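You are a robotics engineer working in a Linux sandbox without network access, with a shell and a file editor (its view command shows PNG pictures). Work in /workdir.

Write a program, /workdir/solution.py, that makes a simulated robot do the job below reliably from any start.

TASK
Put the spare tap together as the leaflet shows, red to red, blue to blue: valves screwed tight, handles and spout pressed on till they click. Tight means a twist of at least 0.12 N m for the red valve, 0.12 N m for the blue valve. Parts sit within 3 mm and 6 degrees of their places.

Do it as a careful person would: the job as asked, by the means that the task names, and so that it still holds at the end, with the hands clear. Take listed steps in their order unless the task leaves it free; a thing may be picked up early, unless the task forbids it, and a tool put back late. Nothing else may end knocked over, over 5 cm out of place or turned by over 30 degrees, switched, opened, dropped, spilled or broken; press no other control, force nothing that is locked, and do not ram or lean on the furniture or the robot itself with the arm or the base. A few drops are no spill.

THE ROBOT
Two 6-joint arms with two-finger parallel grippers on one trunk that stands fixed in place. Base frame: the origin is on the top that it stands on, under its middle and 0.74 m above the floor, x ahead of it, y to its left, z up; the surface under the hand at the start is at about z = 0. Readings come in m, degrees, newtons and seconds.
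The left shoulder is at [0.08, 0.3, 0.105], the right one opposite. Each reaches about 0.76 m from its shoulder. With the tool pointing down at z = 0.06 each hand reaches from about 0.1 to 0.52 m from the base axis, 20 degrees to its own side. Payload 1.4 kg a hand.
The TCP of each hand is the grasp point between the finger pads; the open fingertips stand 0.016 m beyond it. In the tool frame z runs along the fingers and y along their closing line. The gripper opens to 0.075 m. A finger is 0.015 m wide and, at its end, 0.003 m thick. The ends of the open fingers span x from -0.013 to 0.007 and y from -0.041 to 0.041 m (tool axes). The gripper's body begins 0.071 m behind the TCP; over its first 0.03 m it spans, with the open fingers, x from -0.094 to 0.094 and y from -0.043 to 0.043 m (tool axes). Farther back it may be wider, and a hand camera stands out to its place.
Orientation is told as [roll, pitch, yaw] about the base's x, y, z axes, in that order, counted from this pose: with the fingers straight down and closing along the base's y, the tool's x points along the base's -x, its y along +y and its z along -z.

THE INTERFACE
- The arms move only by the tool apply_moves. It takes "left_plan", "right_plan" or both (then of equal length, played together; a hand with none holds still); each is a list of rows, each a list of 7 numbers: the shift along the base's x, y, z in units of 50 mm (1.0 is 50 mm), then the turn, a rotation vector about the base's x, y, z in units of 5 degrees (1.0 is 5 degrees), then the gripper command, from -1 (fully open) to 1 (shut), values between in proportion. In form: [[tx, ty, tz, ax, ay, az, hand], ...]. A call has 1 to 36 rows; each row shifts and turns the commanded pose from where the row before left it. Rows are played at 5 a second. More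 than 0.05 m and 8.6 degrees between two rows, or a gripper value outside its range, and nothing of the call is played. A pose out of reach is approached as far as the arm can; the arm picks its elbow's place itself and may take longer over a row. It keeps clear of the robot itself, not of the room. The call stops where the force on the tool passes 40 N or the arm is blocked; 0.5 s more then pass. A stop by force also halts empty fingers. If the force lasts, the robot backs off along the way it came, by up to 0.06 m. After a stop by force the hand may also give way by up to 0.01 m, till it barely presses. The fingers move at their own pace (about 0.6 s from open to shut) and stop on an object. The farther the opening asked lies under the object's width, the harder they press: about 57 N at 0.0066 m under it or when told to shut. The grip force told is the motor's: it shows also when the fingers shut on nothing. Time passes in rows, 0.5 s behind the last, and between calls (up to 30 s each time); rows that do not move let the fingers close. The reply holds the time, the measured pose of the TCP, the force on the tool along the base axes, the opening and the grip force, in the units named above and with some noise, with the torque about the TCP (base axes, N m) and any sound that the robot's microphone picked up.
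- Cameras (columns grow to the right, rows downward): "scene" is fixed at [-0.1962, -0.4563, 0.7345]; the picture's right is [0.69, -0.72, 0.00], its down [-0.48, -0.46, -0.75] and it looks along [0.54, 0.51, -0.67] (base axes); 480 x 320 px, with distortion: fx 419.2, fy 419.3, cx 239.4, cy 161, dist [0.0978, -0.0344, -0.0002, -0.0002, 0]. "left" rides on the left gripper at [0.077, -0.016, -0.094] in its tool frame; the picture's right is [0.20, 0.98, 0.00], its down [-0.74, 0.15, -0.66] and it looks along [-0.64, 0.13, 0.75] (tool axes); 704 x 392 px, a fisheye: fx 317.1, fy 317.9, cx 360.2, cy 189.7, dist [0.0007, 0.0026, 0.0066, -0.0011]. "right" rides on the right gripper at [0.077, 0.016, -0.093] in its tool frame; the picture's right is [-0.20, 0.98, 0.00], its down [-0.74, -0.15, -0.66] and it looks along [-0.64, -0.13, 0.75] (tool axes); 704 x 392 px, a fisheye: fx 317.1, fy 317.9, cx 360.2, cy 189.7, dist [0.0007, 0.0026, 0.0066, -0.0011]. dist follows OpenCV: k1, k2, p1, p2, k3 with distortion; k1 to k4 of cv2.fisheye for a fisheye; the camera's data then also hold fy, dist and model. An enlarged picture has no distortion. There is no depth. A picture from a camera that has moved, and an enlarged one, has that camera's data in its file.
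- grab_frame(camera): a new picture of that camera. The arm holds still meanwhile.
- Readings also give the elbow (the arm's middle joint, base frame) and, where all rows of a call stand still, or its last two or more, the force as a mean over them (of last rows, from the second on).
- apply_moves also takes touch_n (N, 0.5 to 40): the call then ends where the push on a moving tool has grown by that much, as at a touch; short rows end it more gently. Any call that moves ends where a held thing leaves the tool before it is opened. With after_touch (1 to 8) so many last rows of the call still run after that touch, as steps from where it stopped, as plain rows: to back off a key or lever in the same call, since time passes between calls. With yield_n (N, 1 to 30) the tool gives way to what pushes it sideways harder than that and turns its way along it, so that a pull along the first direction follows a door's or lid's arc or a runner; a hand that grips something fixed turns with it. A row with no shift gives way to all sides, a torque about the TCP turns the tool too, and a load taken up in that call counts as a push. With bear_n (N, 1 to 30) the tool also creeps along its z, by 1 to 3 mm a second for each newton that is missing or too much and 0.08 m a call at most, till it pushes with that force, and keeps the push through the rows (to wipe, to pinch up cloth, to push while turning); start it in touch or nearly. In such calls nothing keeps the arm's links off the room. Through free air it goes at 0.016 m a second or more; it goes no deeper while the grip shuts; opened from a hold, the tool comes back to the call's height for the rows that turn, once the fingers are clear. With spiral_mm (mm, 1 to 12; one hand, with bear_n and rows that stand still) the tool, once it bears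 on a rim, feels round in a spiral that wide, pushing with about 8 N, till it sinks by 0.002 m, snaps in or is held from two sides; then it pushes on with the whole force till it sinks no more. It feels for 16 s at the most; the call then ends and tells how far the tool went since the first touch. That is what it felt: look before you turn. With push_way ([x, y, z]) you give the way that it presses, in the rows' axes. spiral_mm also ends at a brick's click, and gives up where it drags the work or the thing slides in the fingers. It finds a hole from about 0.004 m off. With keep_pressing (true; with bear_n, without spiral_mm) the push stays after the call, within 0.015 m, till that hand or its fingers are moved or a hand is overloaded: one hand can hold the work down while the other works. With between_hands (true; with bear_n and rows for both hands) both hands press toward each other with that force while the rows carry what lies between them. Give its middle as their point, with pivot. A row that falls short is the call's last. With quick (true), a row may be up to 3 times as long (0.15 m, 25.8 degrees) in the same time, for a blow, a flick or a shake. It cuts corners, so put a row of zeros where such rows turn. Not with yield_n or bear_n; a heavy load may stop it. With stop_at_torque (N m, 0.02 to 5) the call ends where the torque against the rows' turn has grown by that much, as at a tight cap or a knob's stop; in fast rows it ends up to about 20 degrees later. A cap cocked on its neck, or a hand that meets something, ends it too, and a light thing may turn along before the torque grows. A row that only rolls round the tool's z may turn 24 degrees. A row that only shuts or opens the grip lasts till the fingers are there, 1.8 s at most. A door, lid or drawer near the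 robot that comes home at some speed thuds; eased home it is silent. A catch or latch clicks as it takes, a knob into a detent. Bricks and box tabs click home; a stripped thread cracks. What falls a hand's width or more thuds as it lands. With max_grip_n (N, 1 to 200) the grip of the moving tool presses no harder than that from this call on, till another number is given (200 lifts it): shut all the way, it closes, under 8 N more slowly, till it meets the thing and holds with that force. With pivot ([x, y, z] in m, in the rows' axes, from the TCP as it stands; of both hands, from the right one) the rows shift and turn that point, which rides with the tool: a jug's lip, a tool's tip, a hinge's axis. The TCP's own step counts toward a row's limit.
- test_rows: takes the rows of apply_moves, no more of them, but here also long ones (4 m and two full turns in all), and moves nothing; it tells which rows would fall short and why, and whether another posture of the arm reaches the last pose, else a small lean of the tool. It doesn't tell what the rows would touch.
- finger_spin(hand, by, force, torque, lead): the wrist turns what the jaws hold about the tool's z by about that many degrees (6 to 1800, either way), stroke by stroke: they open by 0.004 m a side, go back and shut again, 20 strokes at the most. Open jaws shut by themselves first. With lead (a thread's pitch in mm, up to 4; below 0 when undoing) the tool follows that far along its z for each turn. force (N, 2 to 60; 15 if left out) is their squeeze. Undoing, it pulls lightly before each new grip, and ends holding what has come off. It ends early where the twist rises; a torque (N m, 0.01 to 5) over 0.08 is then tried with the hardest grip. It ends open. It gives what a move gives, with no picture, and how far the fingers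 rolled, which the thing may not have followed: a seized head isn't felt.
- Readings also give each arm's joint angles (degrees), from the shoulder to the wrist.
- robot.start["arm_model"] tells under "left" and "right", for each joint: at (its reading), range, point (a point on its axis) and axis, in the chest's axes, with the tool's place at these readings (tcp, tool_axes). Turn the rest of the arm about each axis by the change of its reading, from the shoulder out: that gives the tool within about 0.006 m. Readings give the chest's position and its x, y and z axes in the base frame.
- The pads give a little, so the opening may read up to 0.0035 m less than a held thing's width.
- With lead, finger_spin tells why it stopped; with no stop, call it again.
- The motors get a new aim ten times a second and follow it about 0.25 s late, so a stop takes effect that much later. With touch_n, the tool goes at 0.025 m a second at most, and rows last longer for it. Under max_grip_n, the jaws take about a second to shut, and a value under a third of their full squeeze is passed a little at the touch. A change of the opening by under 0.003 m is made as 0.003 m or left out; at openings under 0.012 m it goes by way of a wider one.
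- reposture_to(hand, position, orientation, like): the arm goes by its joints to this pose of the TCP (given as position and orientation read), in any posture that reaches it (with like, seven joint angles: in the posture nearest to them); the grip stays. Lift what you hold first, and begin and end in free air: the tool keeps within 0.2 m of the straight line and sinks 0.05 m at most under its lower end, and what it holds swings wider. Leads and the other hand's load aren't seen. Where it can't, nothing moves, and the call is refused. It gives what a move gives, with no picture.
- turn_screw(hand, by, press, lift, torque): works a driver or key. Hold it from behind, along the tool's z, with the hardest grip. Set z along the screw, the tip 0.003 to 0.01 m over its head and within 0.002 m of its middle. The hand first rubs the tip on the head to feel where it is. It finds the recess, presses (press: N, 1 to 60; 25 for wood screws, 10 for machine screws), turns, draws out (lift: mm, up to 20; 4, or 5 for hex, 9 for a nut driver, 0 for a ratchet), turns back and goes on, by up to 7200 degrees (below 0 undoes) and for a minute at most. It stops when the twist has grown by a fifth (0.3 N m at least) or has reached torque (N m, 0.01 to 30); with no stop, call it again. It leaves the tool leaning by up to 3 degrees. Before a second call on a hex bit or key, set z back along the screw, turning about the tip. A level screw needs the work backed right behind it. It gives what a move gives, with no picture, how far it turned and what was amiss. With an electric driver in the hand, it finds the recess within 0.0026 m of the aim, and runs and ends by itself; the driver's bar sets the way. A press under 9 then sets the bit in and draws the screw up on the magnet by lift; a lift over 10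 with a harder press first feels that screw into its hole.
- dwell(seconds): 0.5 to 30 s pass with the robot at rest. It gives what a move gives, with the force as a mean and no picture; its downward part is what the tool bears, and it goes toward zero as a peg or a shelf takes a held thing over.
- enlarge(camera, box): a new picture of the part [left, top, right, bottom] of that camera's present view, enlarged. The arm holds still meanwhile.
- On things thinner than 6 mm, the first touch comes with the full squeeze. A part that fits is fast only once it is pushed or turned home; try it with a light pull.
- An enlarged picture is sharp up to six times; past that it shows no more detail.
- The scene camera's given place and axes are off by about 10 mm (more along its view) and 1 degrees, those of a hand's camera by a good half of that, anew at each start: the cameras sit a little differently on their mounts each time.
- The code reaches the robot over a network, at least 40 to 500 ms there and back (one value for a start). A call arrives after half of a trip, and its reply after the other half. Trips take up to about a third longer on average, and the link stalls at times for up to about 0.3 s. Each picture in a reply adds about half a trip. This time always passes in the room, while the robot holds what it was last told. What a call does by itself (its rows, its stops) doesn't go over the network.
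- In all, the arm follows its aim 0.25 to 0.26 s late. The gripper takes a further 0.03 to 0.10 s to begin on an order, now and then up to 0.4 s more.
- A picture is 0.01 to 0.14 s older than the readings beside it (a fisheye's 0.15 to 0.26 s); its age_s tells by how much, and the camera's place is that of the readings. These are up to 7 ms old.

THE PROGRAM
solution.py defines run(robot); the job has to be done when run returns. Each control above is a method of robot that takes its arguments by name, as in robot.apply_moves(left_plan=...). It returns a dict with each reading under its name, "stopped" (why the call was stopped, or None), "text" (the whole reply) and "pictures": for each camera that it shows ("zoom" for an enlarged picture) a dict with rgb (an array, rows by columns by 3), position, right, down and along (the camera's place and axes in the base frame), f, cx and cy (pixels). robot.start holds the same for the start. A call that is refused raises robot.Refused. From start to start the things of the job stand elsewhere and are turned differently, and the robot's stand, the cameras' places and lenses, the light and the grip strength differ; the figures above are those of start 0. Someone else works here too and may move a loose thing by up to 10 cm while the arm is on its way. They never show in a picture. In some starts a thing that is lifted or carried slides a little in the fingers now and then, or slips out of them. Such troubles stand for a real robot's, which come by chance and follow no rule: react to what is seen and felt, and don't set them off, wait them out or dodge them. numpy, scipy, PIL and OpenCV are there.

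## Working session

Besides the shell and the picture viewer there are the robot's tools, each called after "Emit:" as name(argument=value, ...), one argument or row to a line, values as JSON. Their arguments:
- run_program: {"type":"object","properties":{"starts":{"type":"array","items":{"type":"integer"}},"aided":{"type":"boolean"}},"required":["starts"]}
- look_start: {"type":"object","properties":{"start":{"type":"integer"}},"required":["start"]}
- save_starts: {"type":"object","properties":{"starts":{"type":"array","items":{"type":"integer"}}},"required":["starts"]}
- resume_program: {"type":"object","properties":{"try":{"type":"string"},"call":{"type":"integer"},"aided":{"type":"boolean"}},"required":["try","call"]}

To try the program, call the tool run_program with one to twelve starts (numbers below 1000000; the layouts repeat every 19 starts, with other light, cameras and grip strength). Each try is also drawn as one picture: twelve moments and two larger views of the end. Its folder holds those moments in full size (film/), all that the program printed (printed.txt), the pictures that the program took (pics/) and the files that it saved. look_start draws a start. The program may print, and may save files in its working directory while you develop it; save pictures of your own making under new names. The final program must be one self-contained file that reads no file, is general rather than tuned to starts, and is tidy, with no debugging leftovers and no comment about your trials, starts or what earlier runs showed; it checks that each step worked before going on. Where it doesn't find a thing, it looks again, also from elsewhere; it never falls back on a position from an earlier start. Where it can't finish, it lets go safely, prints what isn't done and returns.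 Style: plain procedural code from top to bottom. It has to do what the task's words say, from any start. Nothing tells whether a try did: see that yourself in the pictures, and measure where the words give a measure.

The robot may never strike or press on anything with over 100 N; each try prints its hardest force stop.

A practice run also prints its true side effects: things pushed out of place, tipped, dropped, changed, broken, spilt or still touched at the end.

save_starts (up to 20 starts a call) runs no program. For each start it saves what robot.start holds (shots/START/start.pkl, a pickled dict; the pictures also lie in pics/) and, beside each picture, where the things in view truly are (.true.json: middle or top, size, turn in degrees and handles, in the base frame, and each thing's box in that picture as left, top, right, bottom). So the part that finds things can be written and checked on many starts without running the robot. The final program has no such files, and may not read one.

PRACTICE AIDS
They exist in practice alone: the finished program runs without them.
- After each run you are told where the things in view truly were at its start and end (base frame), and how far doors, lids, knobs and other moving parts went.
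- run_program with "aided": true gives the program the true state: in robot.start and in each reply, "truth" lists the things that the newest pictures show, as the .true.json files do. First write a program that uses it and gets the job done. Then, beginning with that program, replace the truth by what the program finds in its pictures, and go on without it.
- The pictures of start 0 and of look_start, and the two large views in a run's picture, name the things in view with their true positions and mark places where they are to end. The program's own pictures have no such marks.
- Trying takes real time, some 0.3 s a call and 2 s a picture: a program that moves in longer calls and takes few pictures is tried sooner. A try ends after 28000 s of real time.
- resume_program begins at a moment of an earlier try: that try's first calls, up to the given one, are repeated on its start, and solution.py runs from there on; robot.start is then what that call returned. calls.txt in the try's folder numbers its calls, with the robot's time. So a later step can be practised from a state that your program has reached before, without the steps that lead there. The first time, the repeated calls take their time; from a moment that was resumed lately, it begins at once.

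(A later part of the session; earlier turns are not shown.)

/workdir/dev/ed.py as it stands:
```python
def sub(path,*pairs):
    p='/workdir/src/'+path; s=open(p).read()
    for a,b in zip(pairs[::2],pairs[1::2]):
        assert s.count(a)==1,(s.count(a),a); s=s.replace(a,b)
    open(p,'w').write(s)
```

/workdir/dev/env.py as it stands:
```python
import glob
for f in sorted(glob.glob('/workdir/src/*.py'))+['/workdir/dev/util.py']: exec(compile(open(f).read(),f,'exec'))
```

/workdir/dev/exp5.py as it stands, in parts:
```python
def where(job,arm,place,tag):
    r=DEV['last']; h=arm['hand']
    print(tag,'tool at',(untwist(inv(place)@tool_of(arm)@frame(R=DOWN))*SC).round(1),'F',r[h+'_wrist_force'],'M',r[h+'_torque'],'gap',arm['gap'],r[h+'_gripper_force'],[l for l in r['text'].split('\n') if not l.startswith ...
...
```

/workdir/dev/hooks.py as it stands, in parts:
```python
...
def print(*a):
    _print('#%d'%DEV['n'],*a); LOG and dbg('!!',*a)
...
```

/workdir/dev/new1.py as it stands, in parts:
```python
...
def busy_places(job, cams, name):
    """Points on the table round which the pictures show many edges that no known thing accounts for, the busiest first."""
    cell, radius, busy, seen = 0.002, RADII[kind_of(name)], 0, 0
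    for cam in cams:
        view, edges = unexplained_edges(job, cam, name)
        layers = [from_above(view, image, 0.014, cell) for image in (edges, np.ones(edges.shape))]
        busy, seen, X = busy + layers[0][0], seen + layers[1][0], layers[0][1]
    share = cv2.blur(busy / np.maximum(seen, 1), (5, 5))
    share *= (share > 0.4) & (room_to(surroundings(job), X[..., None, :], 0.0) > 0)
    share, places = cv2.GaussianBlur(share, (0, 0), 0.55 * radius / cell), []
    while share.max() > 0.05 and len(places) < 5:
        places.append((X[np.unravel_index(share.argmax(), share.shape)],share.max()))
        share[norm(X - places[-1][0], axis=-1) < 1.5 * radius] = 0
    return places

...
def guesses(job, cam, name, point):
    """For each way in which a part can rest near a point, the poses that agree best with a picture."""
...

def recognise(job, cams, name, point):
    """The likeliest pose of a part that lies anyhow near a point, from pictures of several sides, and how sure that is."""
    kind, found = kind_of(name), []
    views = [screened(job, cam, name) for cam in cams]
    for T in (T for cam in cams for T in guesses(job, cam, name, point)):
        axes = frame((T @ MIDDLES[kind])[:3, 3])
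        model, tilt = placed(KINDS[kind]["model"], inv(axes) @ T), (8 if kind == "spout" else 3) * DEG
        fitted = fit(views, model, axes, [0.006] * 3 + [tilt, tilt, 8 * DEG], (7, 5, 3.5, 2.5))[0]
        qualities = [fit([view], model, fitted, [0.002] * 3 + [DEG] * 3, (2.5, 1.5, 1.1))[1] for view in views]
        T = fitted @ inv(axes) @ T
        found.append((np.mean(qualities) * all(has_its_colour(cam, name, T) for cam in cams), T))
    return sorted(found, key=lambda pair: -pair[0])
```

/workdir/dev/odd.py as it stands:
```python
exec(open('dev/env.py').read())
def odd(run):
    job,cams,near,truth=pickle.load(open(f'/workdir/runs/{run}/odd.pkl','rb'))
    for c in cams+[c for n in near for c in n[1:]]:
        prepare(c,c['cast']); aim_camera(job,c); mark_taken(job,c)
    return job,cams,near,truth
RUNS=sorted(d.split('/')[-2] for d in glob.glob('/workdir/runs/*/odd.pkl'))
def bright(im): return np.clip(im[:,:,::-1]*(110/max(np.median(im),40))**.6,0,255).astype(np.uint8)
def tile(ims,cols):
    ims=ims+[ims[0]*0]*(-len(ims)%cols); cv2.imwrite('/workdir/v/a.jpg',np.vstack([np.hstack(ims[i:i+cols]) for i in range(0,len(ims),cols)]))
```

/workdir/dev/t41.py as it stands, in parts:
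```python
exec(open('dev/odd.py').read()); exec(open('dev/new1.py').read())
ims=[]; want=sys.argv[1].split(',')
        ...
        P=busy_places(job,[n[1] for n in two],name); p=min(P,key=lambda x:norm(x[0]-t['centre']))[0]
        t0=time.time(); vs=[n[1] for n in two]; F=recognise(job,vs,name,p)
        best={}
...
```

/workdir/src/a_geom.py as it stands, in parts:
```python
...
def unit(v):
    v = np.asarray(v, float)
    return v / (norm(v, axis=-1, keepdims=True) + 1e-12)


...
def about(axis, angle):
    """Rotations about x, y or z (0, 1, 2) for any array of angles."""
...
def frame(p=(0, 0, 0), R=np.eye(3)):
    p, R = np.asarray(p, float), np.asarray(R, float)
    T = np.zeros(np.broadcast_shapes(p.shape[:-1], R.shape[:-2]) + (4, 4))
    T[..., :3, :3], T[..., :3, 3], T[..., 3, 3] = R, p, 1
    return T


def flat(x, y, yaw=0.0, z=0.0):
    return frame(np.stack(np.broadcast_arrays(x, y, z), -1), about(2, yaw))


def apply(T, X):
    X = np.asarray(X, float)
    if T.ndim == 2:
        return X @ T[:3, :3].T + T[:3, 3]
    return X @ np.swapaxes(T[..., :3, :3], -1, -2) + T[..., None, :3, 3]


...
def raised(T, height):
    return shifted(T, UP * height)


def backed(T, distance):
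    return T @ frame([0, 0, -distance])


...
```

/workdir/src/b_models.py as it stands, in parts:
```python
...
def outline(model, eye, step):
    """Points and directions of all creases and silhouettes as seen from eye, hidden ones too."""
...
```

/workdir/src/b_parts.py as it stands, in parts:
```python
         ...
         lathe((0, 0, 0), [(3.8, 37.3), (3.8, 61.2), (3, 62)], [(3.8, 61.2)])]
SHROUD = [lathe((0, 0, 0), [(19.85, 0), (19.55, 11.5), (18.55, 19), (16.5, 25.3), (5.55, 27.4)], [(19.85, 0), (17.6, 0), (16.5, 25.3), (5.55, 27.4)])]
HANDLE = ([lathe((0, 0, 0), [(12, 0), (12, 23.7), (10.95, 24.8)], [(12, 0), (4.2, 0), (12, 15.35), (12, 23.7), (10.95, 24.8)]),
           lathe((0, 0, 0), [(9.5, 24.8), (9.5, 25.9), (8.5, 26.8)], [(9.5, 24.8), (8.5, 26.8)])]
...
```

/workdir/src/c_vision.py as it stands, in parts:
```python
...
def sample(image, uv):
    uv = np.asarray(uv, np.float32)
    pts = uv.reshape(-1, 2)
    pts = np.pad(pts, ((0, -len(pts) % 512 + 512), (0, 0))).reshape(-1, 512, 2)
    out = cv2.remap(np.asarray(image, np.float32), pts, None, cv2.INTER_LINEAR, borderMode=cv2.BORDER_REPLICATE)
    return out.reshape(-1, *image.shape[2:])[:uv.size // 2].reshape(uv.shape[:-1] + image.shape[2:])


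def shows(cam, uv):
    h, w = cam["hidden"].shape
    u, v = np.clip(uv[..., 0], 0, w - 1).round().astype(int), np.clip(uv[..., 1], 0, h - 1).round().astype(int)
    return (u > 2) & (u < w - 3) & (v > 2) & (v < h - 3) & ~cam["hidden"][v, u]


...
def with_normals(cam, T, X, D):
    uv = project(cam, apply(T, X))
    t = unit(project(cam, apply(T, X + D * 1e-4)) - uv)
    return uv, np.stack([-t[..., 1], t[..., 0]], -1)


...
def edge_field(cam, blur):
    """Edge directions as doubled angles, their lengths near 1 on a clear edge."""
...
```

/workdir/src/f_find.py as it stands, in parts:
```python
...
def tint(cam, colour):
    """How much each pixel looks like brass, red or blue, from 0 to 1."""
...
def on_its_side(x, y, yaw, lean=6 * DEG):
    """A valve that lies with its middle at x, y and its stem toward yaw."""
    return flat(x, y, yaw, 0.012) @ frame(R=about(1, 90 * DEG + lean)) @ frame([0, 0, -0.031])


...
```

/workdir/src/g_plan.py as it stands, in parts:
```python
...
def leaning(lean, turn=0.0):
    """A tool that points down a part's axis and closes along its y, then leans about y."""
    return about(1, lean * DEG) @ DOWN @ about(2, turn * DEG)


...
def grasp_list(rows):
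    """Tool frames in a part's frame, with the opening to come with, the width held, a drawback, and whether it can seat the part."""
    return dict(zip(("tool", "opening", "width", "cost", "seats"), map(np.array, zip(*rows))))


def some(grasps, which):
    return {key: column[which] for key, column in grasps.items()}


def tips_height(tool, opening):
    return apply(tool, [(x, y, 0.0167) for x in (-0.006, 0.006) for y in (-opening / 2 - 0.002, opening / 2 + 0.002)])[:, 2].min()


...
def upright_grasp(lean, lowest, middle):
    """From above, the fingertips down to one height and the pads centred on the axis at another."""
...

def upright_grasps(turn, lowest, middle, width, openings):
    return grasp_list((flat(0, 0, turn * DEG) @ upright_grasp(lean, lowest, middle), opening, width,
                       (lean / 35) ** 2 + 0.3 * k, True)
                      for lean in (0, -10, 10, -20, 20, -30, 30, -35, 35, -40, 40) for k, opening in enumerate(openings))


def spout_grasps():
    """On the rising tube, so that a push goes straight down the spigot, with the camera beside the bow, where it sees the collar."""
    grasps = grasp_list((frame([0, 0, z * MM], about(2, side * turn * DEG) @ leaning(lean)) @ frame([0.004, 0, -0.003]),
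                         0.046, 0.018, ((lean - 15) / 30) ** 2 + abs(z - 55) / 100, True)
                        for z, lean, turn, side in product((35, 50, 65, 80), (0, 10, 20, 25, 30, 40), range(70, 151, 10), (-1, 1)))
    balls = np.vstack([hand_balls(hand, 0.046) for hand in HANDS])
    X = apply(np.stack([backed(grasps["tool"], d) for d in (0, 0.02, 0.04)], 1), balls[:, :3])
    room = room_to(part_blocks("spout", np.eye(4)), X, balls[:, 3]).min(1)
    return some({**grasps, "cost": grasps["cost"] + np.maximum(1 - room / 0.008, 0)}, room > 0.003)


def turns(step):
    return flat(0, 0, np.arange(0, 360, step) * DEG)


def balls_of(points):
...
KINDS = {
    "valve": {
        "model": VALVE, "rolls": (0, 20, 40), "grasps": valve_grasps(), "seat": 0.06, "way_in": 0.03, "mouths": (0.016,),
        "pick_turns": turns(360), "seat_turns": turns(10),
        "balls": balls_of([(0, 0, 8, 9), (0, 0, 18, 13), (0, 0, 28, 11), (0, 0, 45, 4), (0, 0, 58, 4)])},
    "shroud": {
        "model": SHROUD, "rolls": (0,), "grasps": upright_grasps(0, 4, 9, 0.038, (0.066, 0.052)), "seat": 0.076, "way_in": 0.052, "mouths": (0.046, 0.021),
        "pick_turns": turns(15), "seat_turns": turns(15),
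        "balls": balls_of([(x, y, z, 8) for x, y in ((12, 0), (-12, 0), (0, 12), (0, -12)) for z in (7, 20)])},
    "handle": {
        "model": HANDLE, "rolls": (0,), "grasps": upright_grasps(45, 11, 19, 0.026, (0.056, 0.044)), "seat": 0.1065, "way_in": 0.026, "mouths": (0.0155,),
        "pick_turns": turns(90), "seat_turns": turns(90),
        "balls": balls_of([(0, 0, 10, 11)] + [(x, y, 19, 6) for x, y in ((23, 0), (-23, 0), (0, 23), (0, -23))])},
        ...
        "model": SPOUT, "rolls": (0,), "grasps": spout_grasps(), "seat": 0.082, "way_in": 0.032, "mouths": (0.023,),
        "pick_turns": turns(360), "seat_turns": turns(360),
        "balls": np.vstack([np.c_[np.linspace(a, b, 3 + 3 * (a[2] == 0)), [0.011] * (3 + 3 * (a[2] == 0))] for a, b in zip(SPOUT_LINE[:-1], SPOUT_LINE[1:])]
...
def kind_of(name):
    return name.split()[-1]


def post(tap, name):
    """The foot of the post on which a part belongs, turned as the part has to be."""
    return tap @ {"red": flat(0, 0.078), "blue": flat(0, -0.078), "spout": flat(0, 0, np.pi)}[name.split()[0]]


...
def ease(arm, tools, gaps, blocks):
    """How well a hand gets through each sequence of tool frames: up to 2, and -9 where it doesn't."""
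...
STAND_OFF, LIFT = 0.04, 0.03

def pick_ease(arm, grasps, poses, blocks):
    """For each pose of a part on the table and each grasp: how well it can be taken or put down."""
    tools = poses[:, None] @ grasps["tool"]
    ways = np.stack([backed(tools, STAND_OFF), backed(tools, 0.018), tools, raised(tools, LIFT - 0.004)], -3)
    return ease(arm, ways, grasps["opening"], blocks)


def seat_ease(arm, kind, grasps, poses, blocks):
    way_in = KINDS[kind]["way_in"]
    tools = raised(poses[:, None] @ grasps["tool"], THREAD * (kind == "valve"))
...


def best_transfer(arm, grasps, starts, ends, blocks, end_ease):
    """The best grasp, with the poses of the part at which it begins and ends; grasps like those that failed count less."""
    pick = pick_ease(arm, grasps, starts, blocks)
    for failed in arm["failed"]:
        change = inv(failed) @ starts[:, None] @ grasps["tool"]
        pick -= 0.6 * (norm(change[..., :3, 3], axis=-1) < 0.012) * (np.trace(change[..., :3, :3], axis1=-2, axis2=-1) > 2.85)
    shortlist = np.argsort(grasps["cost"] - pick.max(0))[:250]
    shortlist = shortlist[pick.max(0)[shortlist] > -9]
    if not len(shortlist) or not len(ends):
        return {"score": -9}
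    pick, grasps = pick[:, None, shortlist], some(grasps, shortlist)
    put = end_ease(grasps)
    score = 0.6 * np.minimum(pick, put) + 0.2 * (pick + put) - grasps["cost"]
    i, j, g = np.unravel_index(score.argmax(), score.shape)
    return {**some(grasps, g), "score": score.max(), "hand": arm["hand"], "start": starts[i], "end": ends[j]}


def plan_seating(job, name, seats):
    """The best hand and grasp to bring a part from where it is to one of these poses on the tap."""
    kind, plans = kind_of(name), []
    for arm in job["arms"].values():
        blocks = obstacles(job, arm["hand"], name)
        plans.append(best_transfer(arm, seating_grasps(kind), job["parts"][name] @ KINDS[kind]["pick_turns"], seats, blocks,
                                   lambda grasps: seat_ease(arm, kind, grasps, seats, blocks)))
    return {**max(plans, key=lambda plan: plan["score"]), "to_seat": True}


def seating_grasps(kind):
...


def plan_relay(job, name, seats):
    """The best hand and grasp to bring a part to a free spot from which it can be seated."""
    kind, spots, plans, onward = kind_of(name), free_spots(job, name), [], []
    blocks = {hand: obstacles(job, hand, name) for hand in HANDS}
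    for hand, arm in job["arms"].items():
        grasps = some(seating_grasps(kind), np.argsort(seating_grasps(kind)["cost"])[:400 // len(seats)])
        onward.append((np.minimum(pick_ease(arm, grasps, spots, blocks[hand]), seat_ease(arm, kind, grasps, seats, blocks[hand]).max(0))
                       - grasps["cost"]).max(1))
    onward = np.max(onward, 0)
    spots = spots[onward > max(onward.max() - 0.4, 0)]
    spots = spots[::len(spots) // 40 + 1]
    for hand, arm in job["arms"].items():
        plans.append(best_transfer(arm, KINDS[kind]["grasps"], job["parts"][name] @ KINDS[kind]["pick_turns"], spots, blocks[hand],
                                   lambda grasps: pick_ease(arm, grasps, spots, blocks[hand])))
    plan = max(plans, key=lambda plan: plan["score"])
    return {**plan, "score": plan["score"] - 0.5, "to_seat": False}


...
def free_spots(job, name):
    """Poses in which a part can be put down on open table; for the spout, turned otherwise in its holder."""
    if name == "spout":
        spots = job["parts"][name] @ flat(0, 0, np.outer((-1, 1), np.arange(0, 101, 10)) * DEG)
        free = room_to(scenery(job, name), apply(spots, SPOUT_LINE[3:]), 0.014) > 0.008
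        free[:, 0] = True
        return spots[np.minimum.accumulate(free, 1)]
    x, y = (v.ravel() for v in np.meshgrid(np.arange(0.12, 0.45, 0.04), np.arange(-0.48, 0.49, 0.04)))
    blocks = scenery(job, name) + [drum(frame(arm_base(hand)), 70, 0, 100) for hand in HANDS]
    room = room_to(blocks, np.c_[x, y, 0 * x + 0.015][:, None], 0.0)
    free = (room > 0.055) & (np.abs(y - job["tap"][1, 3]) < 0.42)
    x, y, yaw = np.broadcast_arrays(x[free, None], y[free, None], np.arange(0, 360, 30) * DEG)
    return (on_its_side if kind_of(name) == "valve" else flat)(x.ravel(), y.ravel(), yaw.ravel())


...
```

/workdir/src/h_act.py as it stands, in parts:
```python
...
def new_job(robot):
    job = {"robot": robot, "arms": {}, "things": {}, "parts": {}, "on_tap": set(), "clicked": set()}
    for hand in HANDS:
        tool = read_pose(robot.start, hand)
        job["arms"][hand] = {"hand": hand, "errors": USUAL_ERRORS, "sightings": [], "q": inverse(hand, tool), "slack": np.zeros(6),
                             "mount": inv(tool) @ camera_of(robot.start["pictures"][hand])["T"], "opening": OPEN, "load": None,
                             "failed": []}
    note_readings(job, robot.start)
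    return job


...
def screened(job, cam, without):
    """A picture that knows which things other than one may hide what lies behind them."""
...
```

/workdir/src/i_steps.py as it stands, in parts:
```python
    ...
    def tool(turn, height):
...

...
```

View /workdir/v/a.jpg

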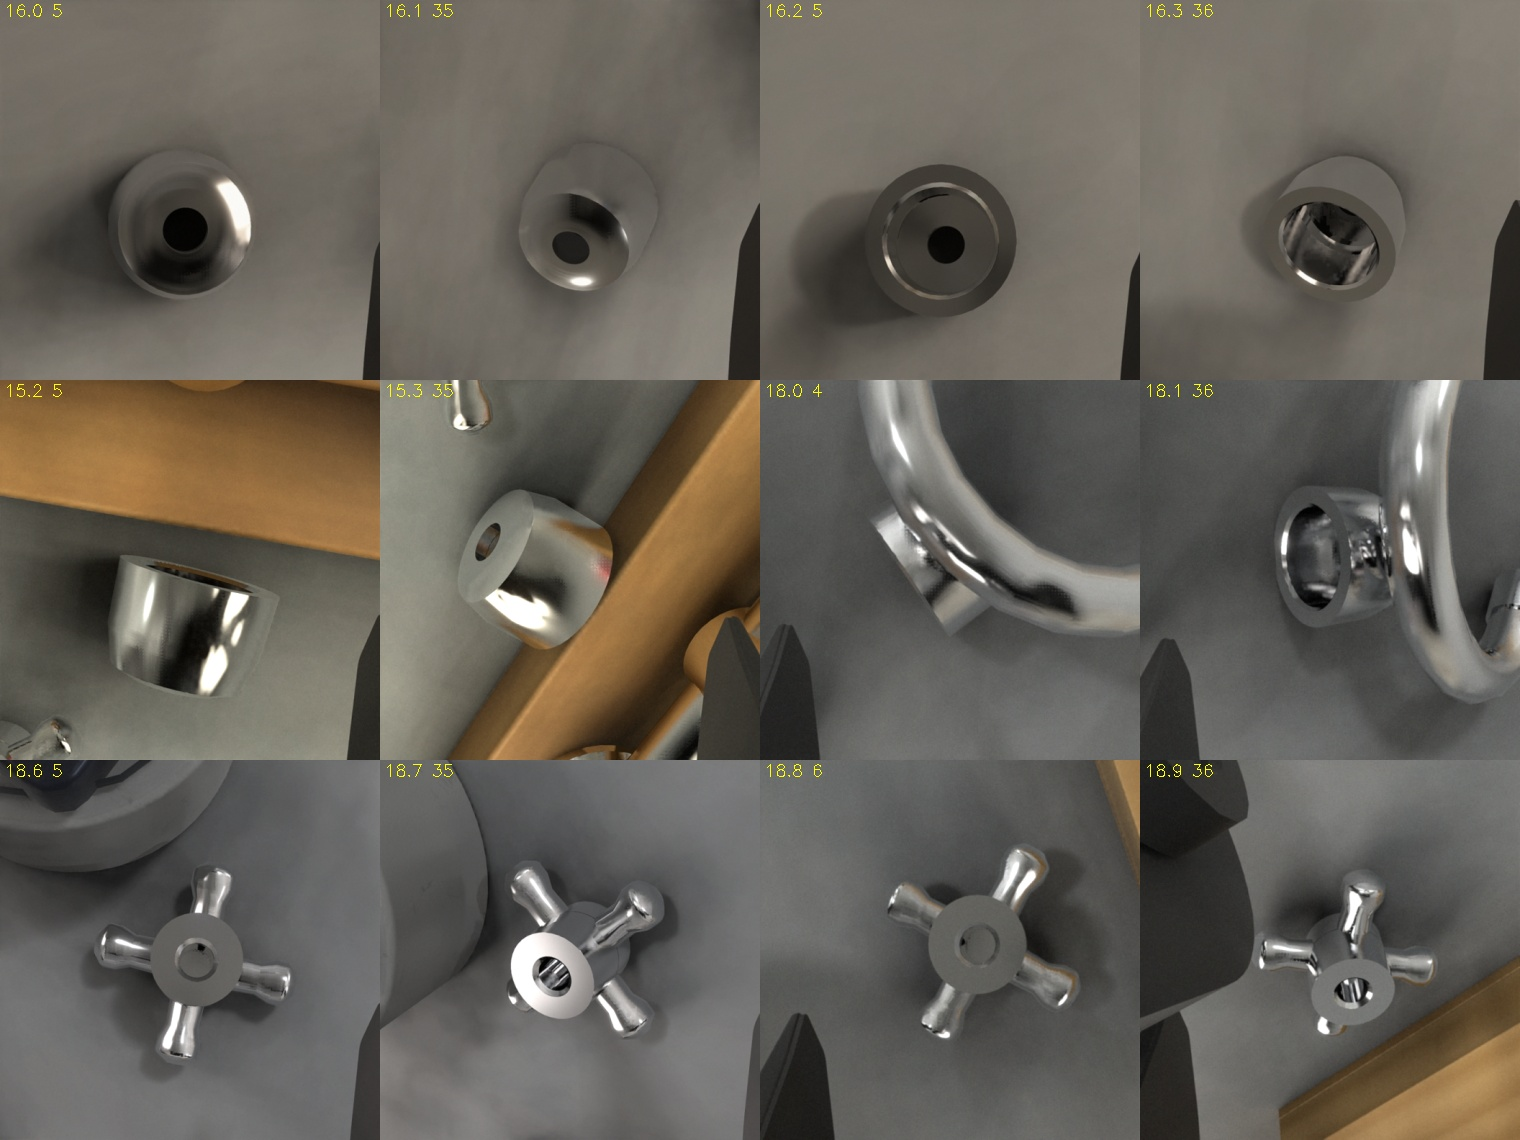

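```bash
cd /workdir && python3 - <<'E'
exec(open('dev/ed.py').read())
sub('b_parts.py','(17.6, 0)','(15.35, 0)','(4.2, 0)','(5.4, 0)')
s=open('dev/new1.py').read()
s=s.replace('len(places) < 5','len(places) < 14').replace('> 0.45\n','> 0.36\n')
s=s.replace('def recognise(job, cams, name, point):','def recognise(job, cams, zooms, name, point):')
s=s.replace('''        qualities = [fit([view], model, fitted, [0.002] * 3 + [DEG] * 3, (2.5, 1.5, 1.1))[1] for view in views]
''','''        qualities = [fit([screened(job, zoom, name)], model, fitted, [0.002] * 3 + [DEG] * 3, (7, 5, 3.5, 2.5, 1.5))[1] for zoom in zooms]
''')
open('dev/new1.py','w').write(s)
s=open('dev/t41.py').read().replace('recognise(job,vs,name,p)','recognise(job,vs,[n[2] for n in two],name,p)')
open('dev/t41.py','w').write(s)
E
python3 dev/t41.py shroud,handle,valve; python3 dev/t41.py spout
```

```text
12 0 red shroud z14 start off 6 {0: 0.68, 180: 0.24, 90: 0.22} [ 5. -2. -0.] tilt 1 low -1 5s
12 2 red shroud z14 start off 8 {0: 0.78, 90: 0.4, 180: 0.32} [ 9. -2. -0.] tilt 1 low -1 4s
12 4 red valve z11 start off 9 {90: 0.65, 0: 0.0} [ 4. -2. -0.] tilt 95 low -2 4s
12 5 red handle z14 start off 5 {0: 0.55, 180: 0.43, 30: 0.32, 60: 0.31, 150: 0.31} [ 5. -3.  0.] tilt 1 low -0 11s
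12 7 blue handle z14 start off 5 {0: 0.58, 180: 0.41, 60: 0.3} [ 4. -2. -0.] tilt 1 low -1 12s
15 0 red shroud z14 start off 16 {0: 0.65, 180: 0.28, 90: 0.22} [-15.   1.  -1.] tilt 1 low -2 4s
15 2 red shroud z20 start off 13 {90: 0.65, 0: 0.26, 180: 0.25} [-14.   0.   0.] tilt 88 low 0 4s
15 4 red valve z11 start off 14 {90: 0.77, 0: 0.0} [-14.   1.  -1.] tilt 99 low -3 9s
15 6 red handle z14 start off 17 {0: 0.57, 180: 0.38, 30: 0.31, 60: 0.3, 150: 0.26} [-14.   2.   0.] tilt 2 low -0 12s
15 8 blue handle z14 start off 14 {0: 0.62, 180: 0.37, 60: 0.3, 30: 0.29} [-15.   1.   0.] tilt 1 low -0 12s
16 0 red shroud z14 start off 13 {0: 0.54, 180: 0.2, 90: 0.19} [-6.  4.  0.] tilt 1 low 0 5s
16 2 red shroud z14 start off 10 {180: 0.6, 0: 0.3, 90: 0.23} [-6.  5. -5.] tilt 177 low -5 4s
16 4 red valve z11 start off 12 {90: 0.78, 0: 0.0} [1. 1. 1.] tilt 99 low -1 10s
16 6 red handle z14 start off 3 {0: 0.56, 180: 0.39, 30: 0.33} [-1.  1. -0.] tilt 1 low -0 12s
16 8 blue handle z14 start off 7 {0: 0.49, 180: 0.35, 30: 0.33, 60: 0.25} [-4.  4. -1.] tilt 2 low -2 12s
18 0 red shroud z19 start off 11 {90: 0.4, 180: 0.23, 0: 0.23} [-4.  8.  4.] tilt 89 low 3 4s
18 2 red shroud z14 start off 10 {0: 0.68, 180: 0.26, 90: 0.22} [-8.  8. -4.] tilt 1 low -4 5s
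18 4 red valve z11 start off 9 {90: 0.79, 0: 0.23} [-3.  3.  5.] tilt 98 low 3 10s
18 6 red handle z14 start off 2 {180: 0.65, 60: 0.22, 0: 0.0} [-1. -0.  3.] tilt 179 low 4 12s
18 8 blue handle z14 start off 9 {180: 0.55, 60: 0.24, 0: 0.0} [ 6.  3. -1.] tilt 177 low -1 12s
12 9 spout z12 start off 36 {1: 0.64, -1: 0.52} [-8.  1.  1.] tilt 90 low -5 9s
15 10 spout z12 start off 45 {-1: 0.62, 1: 0.38} [-7. -6. -2.] tilt 92 low -2 8s
16 10 spout z28 start off 59 {1: 0.47, -1: 0.41} [  4.  17. -18.] tilt 84 low -10 7s
18 10 spout z21 start off 33 {1: 0.35, -1: 0.21} [ 7.  2. -8.] tilt 76 low -10 11s
```

View /workdir/v/a.jpg

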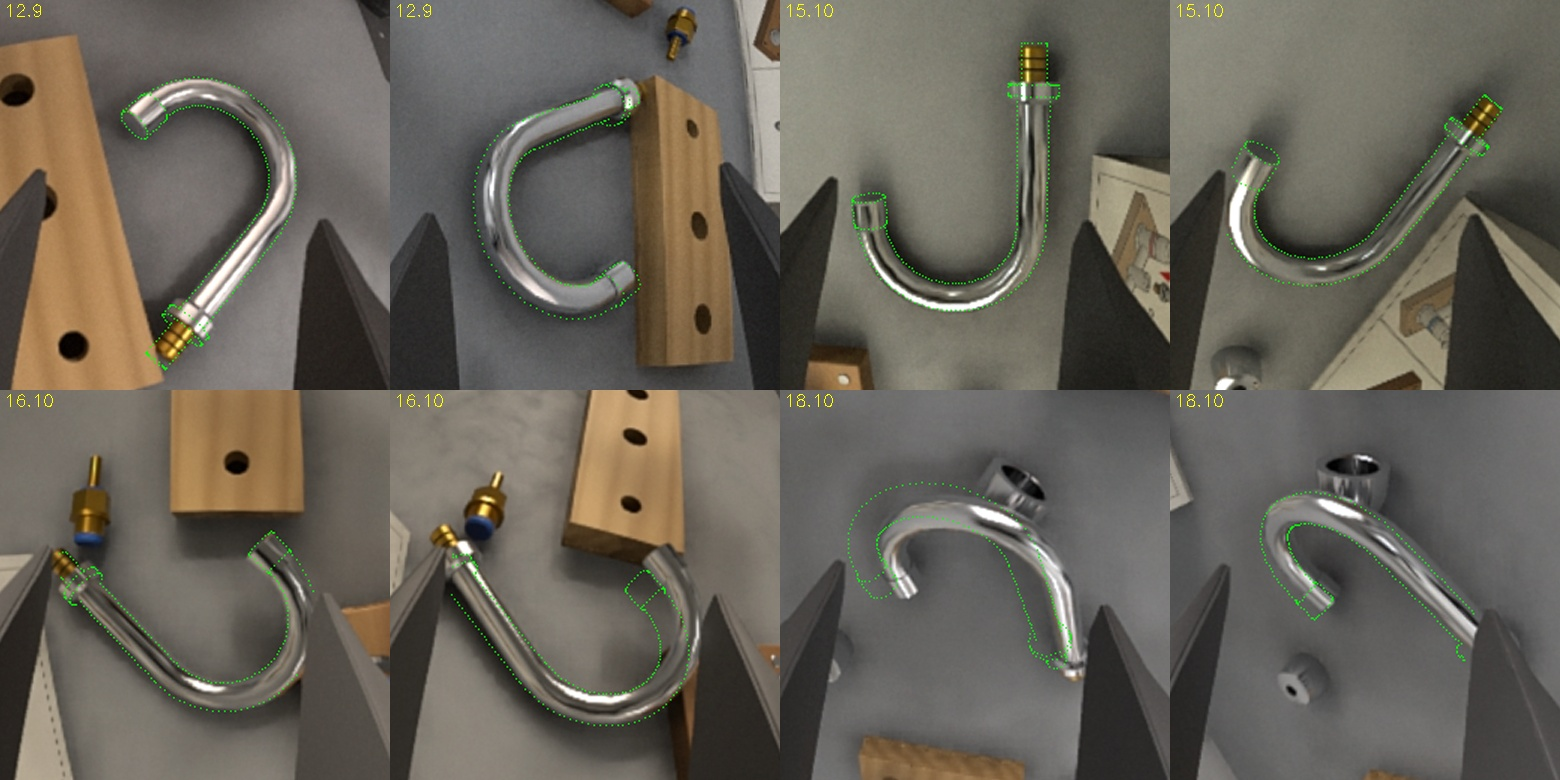

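```bash
cd /workdir && cat >> dev/new1.py <<'E'


def spout_guesses(cams, point):
    """The spout may lean on things anyhow: breeds poses whose middle line runs along bundles of edges and ends in brass."""
    line = np.vstack([np.linspace([0, 0, -0.018], [0, 0, 0.07], 9), SPOUT_LINE[1:]]) - MIDDLES["spout"][:3, 3]
    ways, count = unit(np.gradient(line, axis=0)), 12000
    fields = [np.dstack([cv2.GaussianBlur(edge_field(cam, 1.0), (0, 0), 4), cv2.GaussianBlur(tint(cam, "brass"), (0, 0), 3)]) for cam in cams]
    for side in (-90, 90):
        R, middles = about(2, CHANCE.random(count) * 2 * np.pi) @ about(1, 90 * DEG) @ about(2, side * DEG), point + np.zeros((count, 1))
        for spread in (1, 0.5, 0.35, 0.25, 0.17, 0.12, 0.08):
            R, middles = rot(CHANCE.normal(size=(count, 3)) * 22 * DEG * spread) @ R, middles + CHANCE.normal(size=(count, 3)) * 0.035 * spread
            low = apply(frame(middles, R), line)[..., 2].min(1) - 0.01
            middles[:, 2] += np.clip(low, -0.004, 0.03 * (spread < 1)) - low
            score, T = 0, frame(middles, R)
            for cam, field in zip(cams, fields):
                uv, n = with_normals(cam, T, line, ways)
                xx, xy, brass = np.moveaxis(sample(field, uv), -1, 0)
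                agreement = xx * (n[..., 0] ** 2 - n[..., 1] ** 2) + xy * 2 * n[..., 0] * n[..., 1] + brass * np.where(np.arange(len(line)) < 2, 1, -1)
                score += np.where(shows(cam, uv), agreement, 0.15).mean(1)
            best = np.argsort(-score)[:int(300 * spread)]
            R, middles = (np.resize(v[best], v.shape) for v in (R, middles))
        yield from T[best[:4]] @ inv(MIDDLES["spout"])
E
python3 - <<'E'
s=open('/workdir/dev/new1.py').read()
s=s.replace('for T in (T for cam in cams for T in guesses(job, cam, name, point)):','for T in spout_guesses(cams, point) if kind == "spout" else (T for cam in cams for T in guesses(job, cam, name, point)):')
open('/workdir/dev/new1.py','w').write(s)
E
python3 dev/t41.py spout
```

```text
12 9 spout z12 start off 36 {1: 0.63, -1: 0.38} [-9.  1.  0.] tilt 89 low -6 2s
15 10 spout z12 start off 45 {-1: 0.62, 1: 0.47} [-7. -6. -2.] tilt 92 low -2 3s
16 10 spout z28 start off 59 {1: 0.62, -1: 0.41} [ 6. 17. -3.] tilt 93 low 1 3s
18 10 spout z21 start off 33 {1: 0.56, -1: 0.21} [-9. -3.  1.] tilt 71 low -5 2s
```

View /workdir/v/a.jpg

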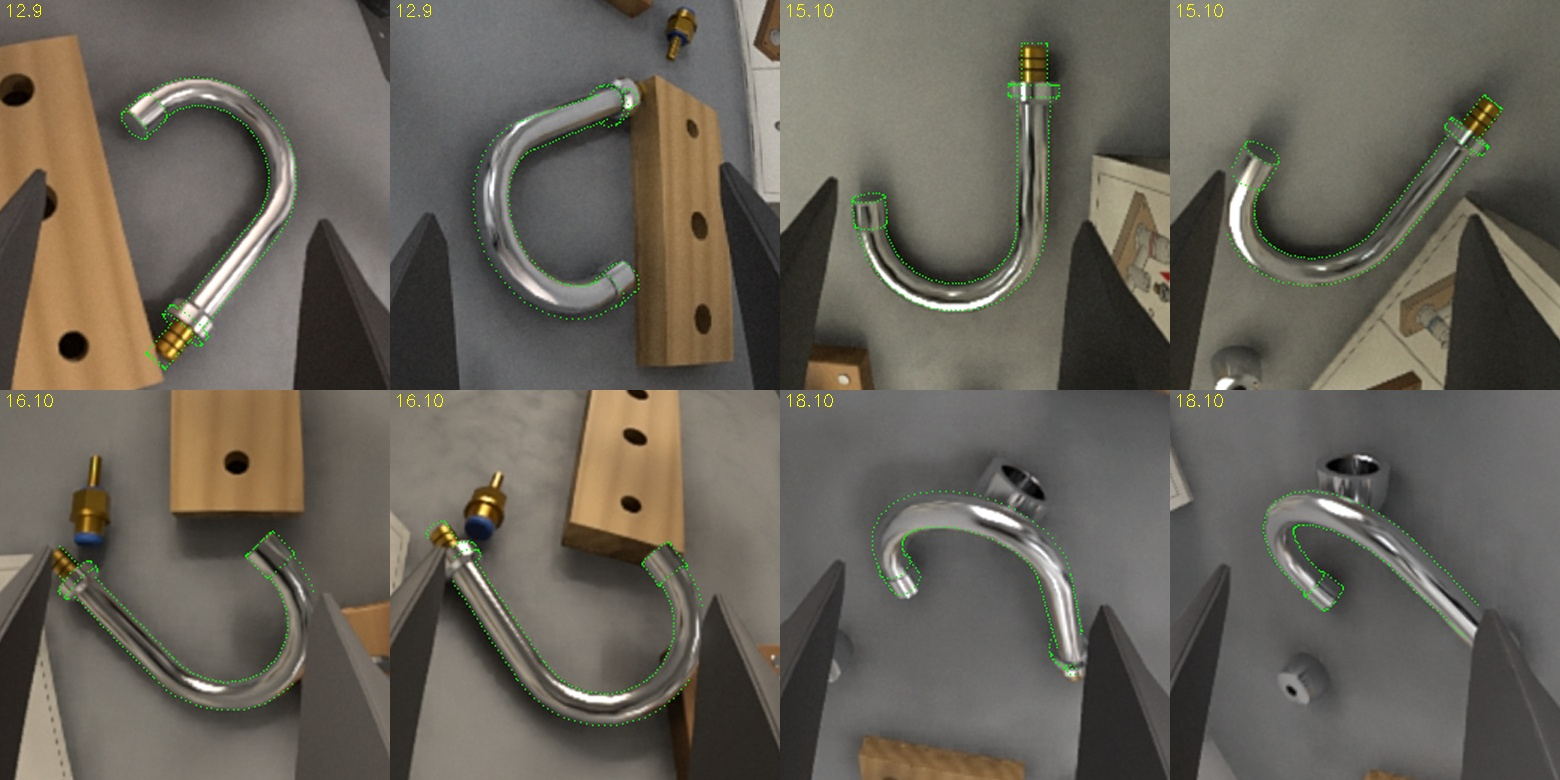

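```bash
cd /workdir && cp -r src dev/src_ctx6 && python3 - <<'E'
exec(open('dev/ed.py').read())
sub('g_plan.py','''def tips_height(tool, opening):
    return apply(tool, [(x, y, 0.0167) for x in (-0.006, 0.006) for y in (-opening / 2 - 0.002, opening / 2 + 0.002)])[:, 2].min()
''','''def joined(*lists):
    return {key: np.concatenate([grasps[key] for grasps in lists]) for key in lists[0]}


def tips_height(tool, opening):
    x, y, z, place = np.moveaxis(tool[..., 2, :], -1, 0)
    return place + 0.0167 * z - 0.006 * np.abs(x) - (opening / 2 + 0.002) * np.abs(y)
''','''def upright_grasps(turn, lowest, middle, width, openings):
    return grasp_list((flat(0, 0, turn * DEG) @ upright_grasp(lean, lowest, middle), opening, width,
                       (lean / 35) ** 2 + 0.3 * k, True)
                      for lean in (0, -10, 10, -20, 20, -30, 30, -35, 35, -40, 40) for k, opening in enumerate(openings))
''','''def upright_grasps(turn, lowest, middle, width, openings):
    return grasp_list((flat(0, 0, turn * DEG) @ upright_grasp(lean, lowest, middle), opening, width,
                       (lean / 35) ** 2 + 0.3 * k, True)
                      for lean in (0, -10, 10, -20, 20, -30, 30, -35, 35, -40, 40) for k, opening in enumerate(openings))


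def overturned_grasps(turn, lowest, middle, width, openings):
    """On a shroud or handle that lies upside down."""
    return grasp_list((frame([0, 0, 0.027], about(2, turn * DEG) @ about(1, np.pi)) @ upright_grasp(lean, lowest, middle), opening, width,
                       0.3 * k, False) for lean in (0, -20, 20, -30, 30, -35, 35, -40, 40, -45, 45) for k, opening in enumerate(openings))


def shroud_grasps():
    on_side = grasp_list((frame([0, 0, 0.011], leaning(side * lean)) @ frame([0.002, 0, -0.004]), opening, 0.038, 0.3 * k, False)
                         for lean in range(50, 131, 5) for side in (-1, 1) for k, opening in enumerate((0.066, 0.052)))
    return joined(upright_grasps(0, 4, 9, 0.038, (0.066, 0.052)), on_side, overturned_grasps(0, 8, 17, 0.038, (0.066, 0.052)))


def handle_grasps():
    return joined(upright_grasps(45, 11, 19, 0.026, (0.056, 0.044)), overturned_grasps(45, 14.5, 21, 0.024, (0.05, 0.04)))
''','''    """On the rising tube, so that a push goes straight down the spigot, with the camera beside the bow, where it sees the collar."""
    grasps = grasp_list((frame([0, 0, z * MM], about(2, side * turn * DEG) @ leaning(lean)) @ frame([0.004, 0, -0.003]),
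                         0.046, 0.018, ((lean - 15) / 30) ** 2 + abs(z - 55) / 100, True)
                        for z, lean, turn, side in product((35, 50, 65, 80), (0, 10, 20, 25, 30, 40), range(70, 151, 10), (-1, 1)))
''','''    """On the rising tube, so that a push goes straight down the spigot, with the camera beside the bow, where it sees the collar;
    or with the fingertips alone, for a spout that lies on the table."""
    standing = grasp_list((frame([0, 0, z * MM], about(2, side * turn * DEG) @ leaning(lean)) @ frame([0.004, 0, -0.003]),
                           0.046, 0.018, ((lean - 15) / 30) ** 2 + abs(z - 55) / 100, True)
                          for z, lean, turn, side in product((35, 50, 65, 80), (0, 10, 20, 25, 30, 40), range(70, 151, 10), (-1, 1)))
    lying = grasp_list((frame([0, 0, z * MM], about(2, side * turn * DEG) @ leaning(way * lean)) @ frame([0, 0, -0.0105 - abs(turn - 90) * 1e-4]),
                        0.04, 0.018, 1 + abs(turn - 90) / 100, lean < 70)
                       for z, lean, turn, side, way in product((35, 55, 70, 78), (45, 50, 55, 60, 75, 90, 105, 120), (60, 75, 90, 105, 120),
                                                               (-1, 1), (-1, 1)))
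    grasps = joined(standing, lying)
''','''"pick_turns": turns(360), "seat_turns": turns(10),''','''"pick_turns": turns(360), "seat_turns": turns(10), "radius": 0.03, "rests": ((96, 0), (0, 0)),''',
'''"grasps": upright_grasps(0, 4, 9, 0.038, (0.066, 0.052)),''','''"grasps": shroud_grasps(),''',
'''"grasps": upright_grasps(45, 11, 19, 0.026, (0.056, 0.044)),''','''"grasps": handle_grasps(),''',
'''"pick_turns": turns(15), "seat_turns": turns(15),''','''"pick_turns": turns(15), "seat_turns": turns(15), "radius": 0.024, "rests": ((0, 0), (95, 0), (180, 0)),
        "releases": ((0, 0, 0), (20, 0, 0.2), (35, 0, 0.5), (95, 0, 1.6), (180, 0, 3)),''',
'''"pick_turns": turns(90), "seat_turns": turns(90),''','''"pick_turns": turns(90), "seat_turns": turns(90), "radius": 0.03, "rests": ((0, 0), (55, 45), (168, 45), (180, 0)),
        "releases": ((0, -45, 0), (55, -45, 0.3), (72, -45, 0.6), (84, -45, 1.3), (180, -45, 3)),''',
'''"pick_turns": turns(360), "seat_turns": turns(360),''','''"pick_turns": turns(360), "seat_turns": turns(360), "radius": 0.08, "rests": ((90, 90), (90, -90)),''',
'''def post(tap, name):''','''def stands(T):
    return T[2, 2] > 0.95


def middle_of(name, T):
    return (T @ MIDDLES[kind_of(name)])[:3, 3]


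def lowest_point(kind, T):
    return min(apply(T, outline(KINDS[kind]["model"], apply(inv(T), eye), 0.002)[0])[:, 2].min() for eye in 9 * np.eye(3)[:2])


def resting(kind, tilt, spin):
    """A part that is spun about its axis, then tilted, and touches the table, its middle over the origin."""
    T = frame(R=about(1, tilt * DEG) @ about(2, spin * DEG)) @ inv(MIDDLES[kind])
    return raised(T, -lowest_point(kind, T))


def post(tap, name):''',
'''def pick_ease(arm, grasps, poses, blocks):
    """For each pose of a part on the table and each grasp: how well it can be taken or put down."""
    tools = poses[:, None] @ grasps["tool"]
    ways = np.stack([backed(tools, STAND_OFF), backed(tools, 0.018), tools, raised(tools, LIFT - 0.004)], -3)
    return ease(arm, ways, grasps["opening"], blocks)
''','''def pick_ease(arm, grasps, poses, blocks, floor=0.0):
    """For each pose of a part and each grasp: how well it can be taken or put down, the fingertips staying above a floor."""
    tools = poses[:, None] @ grasps["tool"]
    ways = np.stack([backed(tools, STAND_OFF), backed(tools, 0.018), tools, raised(tools, LIFT - 0.004)], -3)
    return np.where(tips_height(tools, grasps["opening"]) > floor, ease(arm, ways, grasps["opening"], blocks), -9)
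''','''def best_transfer(arm, grasps, starts, ends, blocks, end_ease):
    """The best grasp, with the poses of the part at which it begins and ends; grasps like those that failed count less."""
    pick = pick_ease(arm, grasps, starts, blocks)
''','''def best_transfer(arm, kind, grasps, pose, ends, blocks, end_ease):
    """The best grasp, with the poses of the part at which it begins and ends; grasps like those that failed count less."""
    starts = pose @ (turns(30) if kind == "valve" and stands(pose) else KINDS[kind]["pick_turns"])
    pick = pick_ease(arm, grasps, starts, blocks, lowest_point(kind, pose) - 0.004 * (kind == "valve"))
''','''best_transfer(arm, seating_grasps(kind), job["parts"][name] @ KINDS[kind]["pick_turns"], seats, blocks,''','''best_transfer(arm, kind, seating_grasps(kind), job["parts"][name], seats, blocks,''',
'''    spots = spots[onward > max(onward.max() - 0.4, 0)]
    spots = spots[::len(spots) // 40 + 1]
    for hand, arm in job["arms"].items():
        plans.append(best_transfer(arm, KINDS[kind]["grasps"], job["parts"][name] @ KINDS[kind]["pick_turns"], spots, blocks[hand],
                                   lambda grasps: pick_ease(arm, grasps, spots, blocks[hand])))
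''','''    spots = spots[onward > max(onward.max(initial=0) - 0.4, -3)]
    spots, costs = releases(kind, job["parts"][name], spots[::len(spots) // 40 + 1])
    for hand, arm in job["arms"].items():
        plans.append(best_transfer(arm, kind, KINDS[kind]["grasps"], job["parts"][name], spots, blocks[hand],
                                   lambda grasps: pick_ease(arm, grasps, spots, blocks[hand]) - costs[:, None]))
''','''        grasps = some(seating_grasps(kind), np.argsort(seating_grasps(kind)["cost"])[:400 // len(seats)])
        onward.append((np.minimum(pick_ease(arm, grasps, spots, blocks[hand]), seat_ease(arm, kind, grasps, seats, blocks[hand]).max(0))
                       - grasps["cost"]).max(1))
''','''        grasps = seating_grasps(kind)
        grasps = some(grasps, np.argsort(grasps["cost"] + 9 * (tips_height(spots[0] @ grasps["tool"], grasps["opening"]) < 0))[:400 // len(seats)])
        onward.append((np.minimum(pick_ease(arm, grasps, spots, blocks[hand]), seat_ease(arm, kind, grasps, seats, blocks[hand]).max(0))
                       - grasps["cost"]).max(1))
''','''def plan_relay(job, name, seats):''','''def releases(kind, pose, spots):
    """Poses at which to let a part go, and their drawbacks: one that has toppled is turned up as far as the hand can lean, just over a spot."""
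    if "releases" not in KINDS[kind] or stands(pose):
        return spots, np.zeros(len(spots))
    ways = [(raised(resting(kind, side * tilt, spin), height), cost + 20 * height)
            for (tilt, spin, cost), side, height in product(KINDS[kind]["releases"], (-1, 1), (0, 0.012, 0.025))]
    return np.concatenate([spots @ T for T, _ in ways]), np.repeat([cost for _, cost in ways], len(spots))


def plan_relay(job, name, seats):''',
'''    """Poses in which a part can be put down on open table; for the spout, turned otherwise in its holder."""
    if name == "spout":
        spots = job["parts"][name] @ flat(0, 0, np.outer((-1, 1), np.arange(0, 101, 10)) * DEG)
''','''    """Poses in which a part can be put down on open table; for a spout that stands, turned otherwise in its hole."""
    kind, T = kind_of(name), job["parts"][name]
    if name == "spout" and stands(T):
        spots = T @ flat(0, 0, np.outer((-1, 1), np.arange(0, 101, 10)) * DEG)
''','''    free = (room > 0.055) & (np.abs(y - job["tap"][1, 3]) < 0.42)
    x, y, yaw = np.broadcast_arrays(x[free, None], y[free, None], np.arange(0, 360, 30) * DEG)
    return (on_its_side if kind_of(name) == "valve" else flat)(x.ravel(), y.ravel(), yaw.ravel())
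''','''    free = (room >= min(max(0.055, KINDS[kind]["radius"] + 0.015), np.sort(room)[-8])) & (np.abs(y - job["tap"][1, 3]) < 0.45)
    rest = {"valve": on_its_side(0, 0, 0), "spout": resting(kind, 90, np.sign(-T[2, 1]) * -90)}.get(kind, np.eye(4))
    return flat(x[free, None], y[free, None], np.arange(0, 360, 30) * DEG).reshape(-1, 4, 4) @ rest
''')
sub('h_act.py','"on_tap": set(), "clicked": set()}','"on_tap": set(), "clicked": set(), "fallen": set()}')
E
cat > dev/t39.py <<'E'
exec(open('dev/env.py').read())
for s in(90,-90): T=resting('spout',90,s); print(s,T[2,1], resting('spout',90,np.sign(-T[2,1])*-90)[2,1])
for k in KINDS: print(k,len(KINDS[k]['grasps']['cost']),KINDS[k]['grasps']['seats'].sum())
E
python3 dev/t39.py; cat dev/t18.py
```

```text
90 1.0 1.0
-90 -1.0 -1.0
valve 2252 168
shroud 112 22
handle 44 22
spout 744 432
exec(open('dev/env.py').read())
def true_job(s):
    job,cams,tr=pickle.load(open(f'/workdir/v/survey{s}.pkl','rb')); job['parts']={}; job['things']={}
    d={t['name']:t for t in tr}; P=lambda t,o=0:flat(*t['centre'][:2],(t['yaw']+o)*DEG)
    for a in job['arms'].values(): a['errors'][0]=0; a['q']=np.array([-58,-38,103,82,24,111])*DEG*([1]*6 if a['hand']=='right' else [-1,1,1,1,-1,-1])
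    return job
def seen_job(s):
    import os
    f=f'v/seen{s}.pkl'
    if os.path.exists(f):
        j=pickle.load(open(f,'rb'))
        for a in j['arms'].values(): a['failed']=[]
        return j
    job,cams,tr=survey(s); job['things']=th={}; job['parts']=p={}
    th['leaflet']=find_leaflet(cams)
    for c in cams: mark_taken(job,c)
    T=find_board(job,cams,HOLDER)
    if T is not None: th['holder']=T; p['spout']=find_spout(cams,T)[0]
    T=find_board(job,cams,FILTER_BLOCK); th['kit']=flat(*T[:2,3],wrap(yaw_of(T),np.pi))
    for k in('valve','handle','shroud'):
        for i,f_ in enumerate(agreed(job,cams,k)[:2]): p[(f_['colour'] or COLOURS[i])+' '+k]=f_['T']
    for a in job['arms'].values(): a['q']=np.array([-58,-38,103,82,24,111])*DEG*([1]*6 if a['hand']=='right' else [-1,1,1,1,-1,-1])
    pickle.dump(job,open(f,'wb')); return job
if __name__=='__main__':
  for s in map(int,sys.argv[1:]) if sys.argv[1:] else sorted(SURVEYS):
    job=seen_job(s); o=[]; t0=time.time()
    for n in [c+' '+k for k in('valve','shroud','handle') for c in COLOURS]+['spout']:
        if n not in job['parts']: o.append('missing'); continue
        txt=''
        for it in range(3):
            try: p=plan_transfer(job,n)
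            except Trouble: txt+='FAIL'; break
            G=p['tool']; txt+='%s%+.0f%s:%.1f'%(p['hand'][0].upper(),np.arccos(-G[2,2])/DEG*np.sign(G[2,0]),'w%.0f/%.0f'%(p['width']*1e3,p['opening']*1e3) if 'valve' in n else 'z%.0f'%(G[2,3]*1e3) if n=='spout' else '',p['score'])+('' if p['to_seat'] else '>')
            job['parts'][n]=p['end']
            if p['to_seat']: break
        job['parts'][n]=seat(job['tap'],n); o.append(txt)
    print(s,' | '.join(o),'%.0fs'%(time.time()-t0),flush=True)
```

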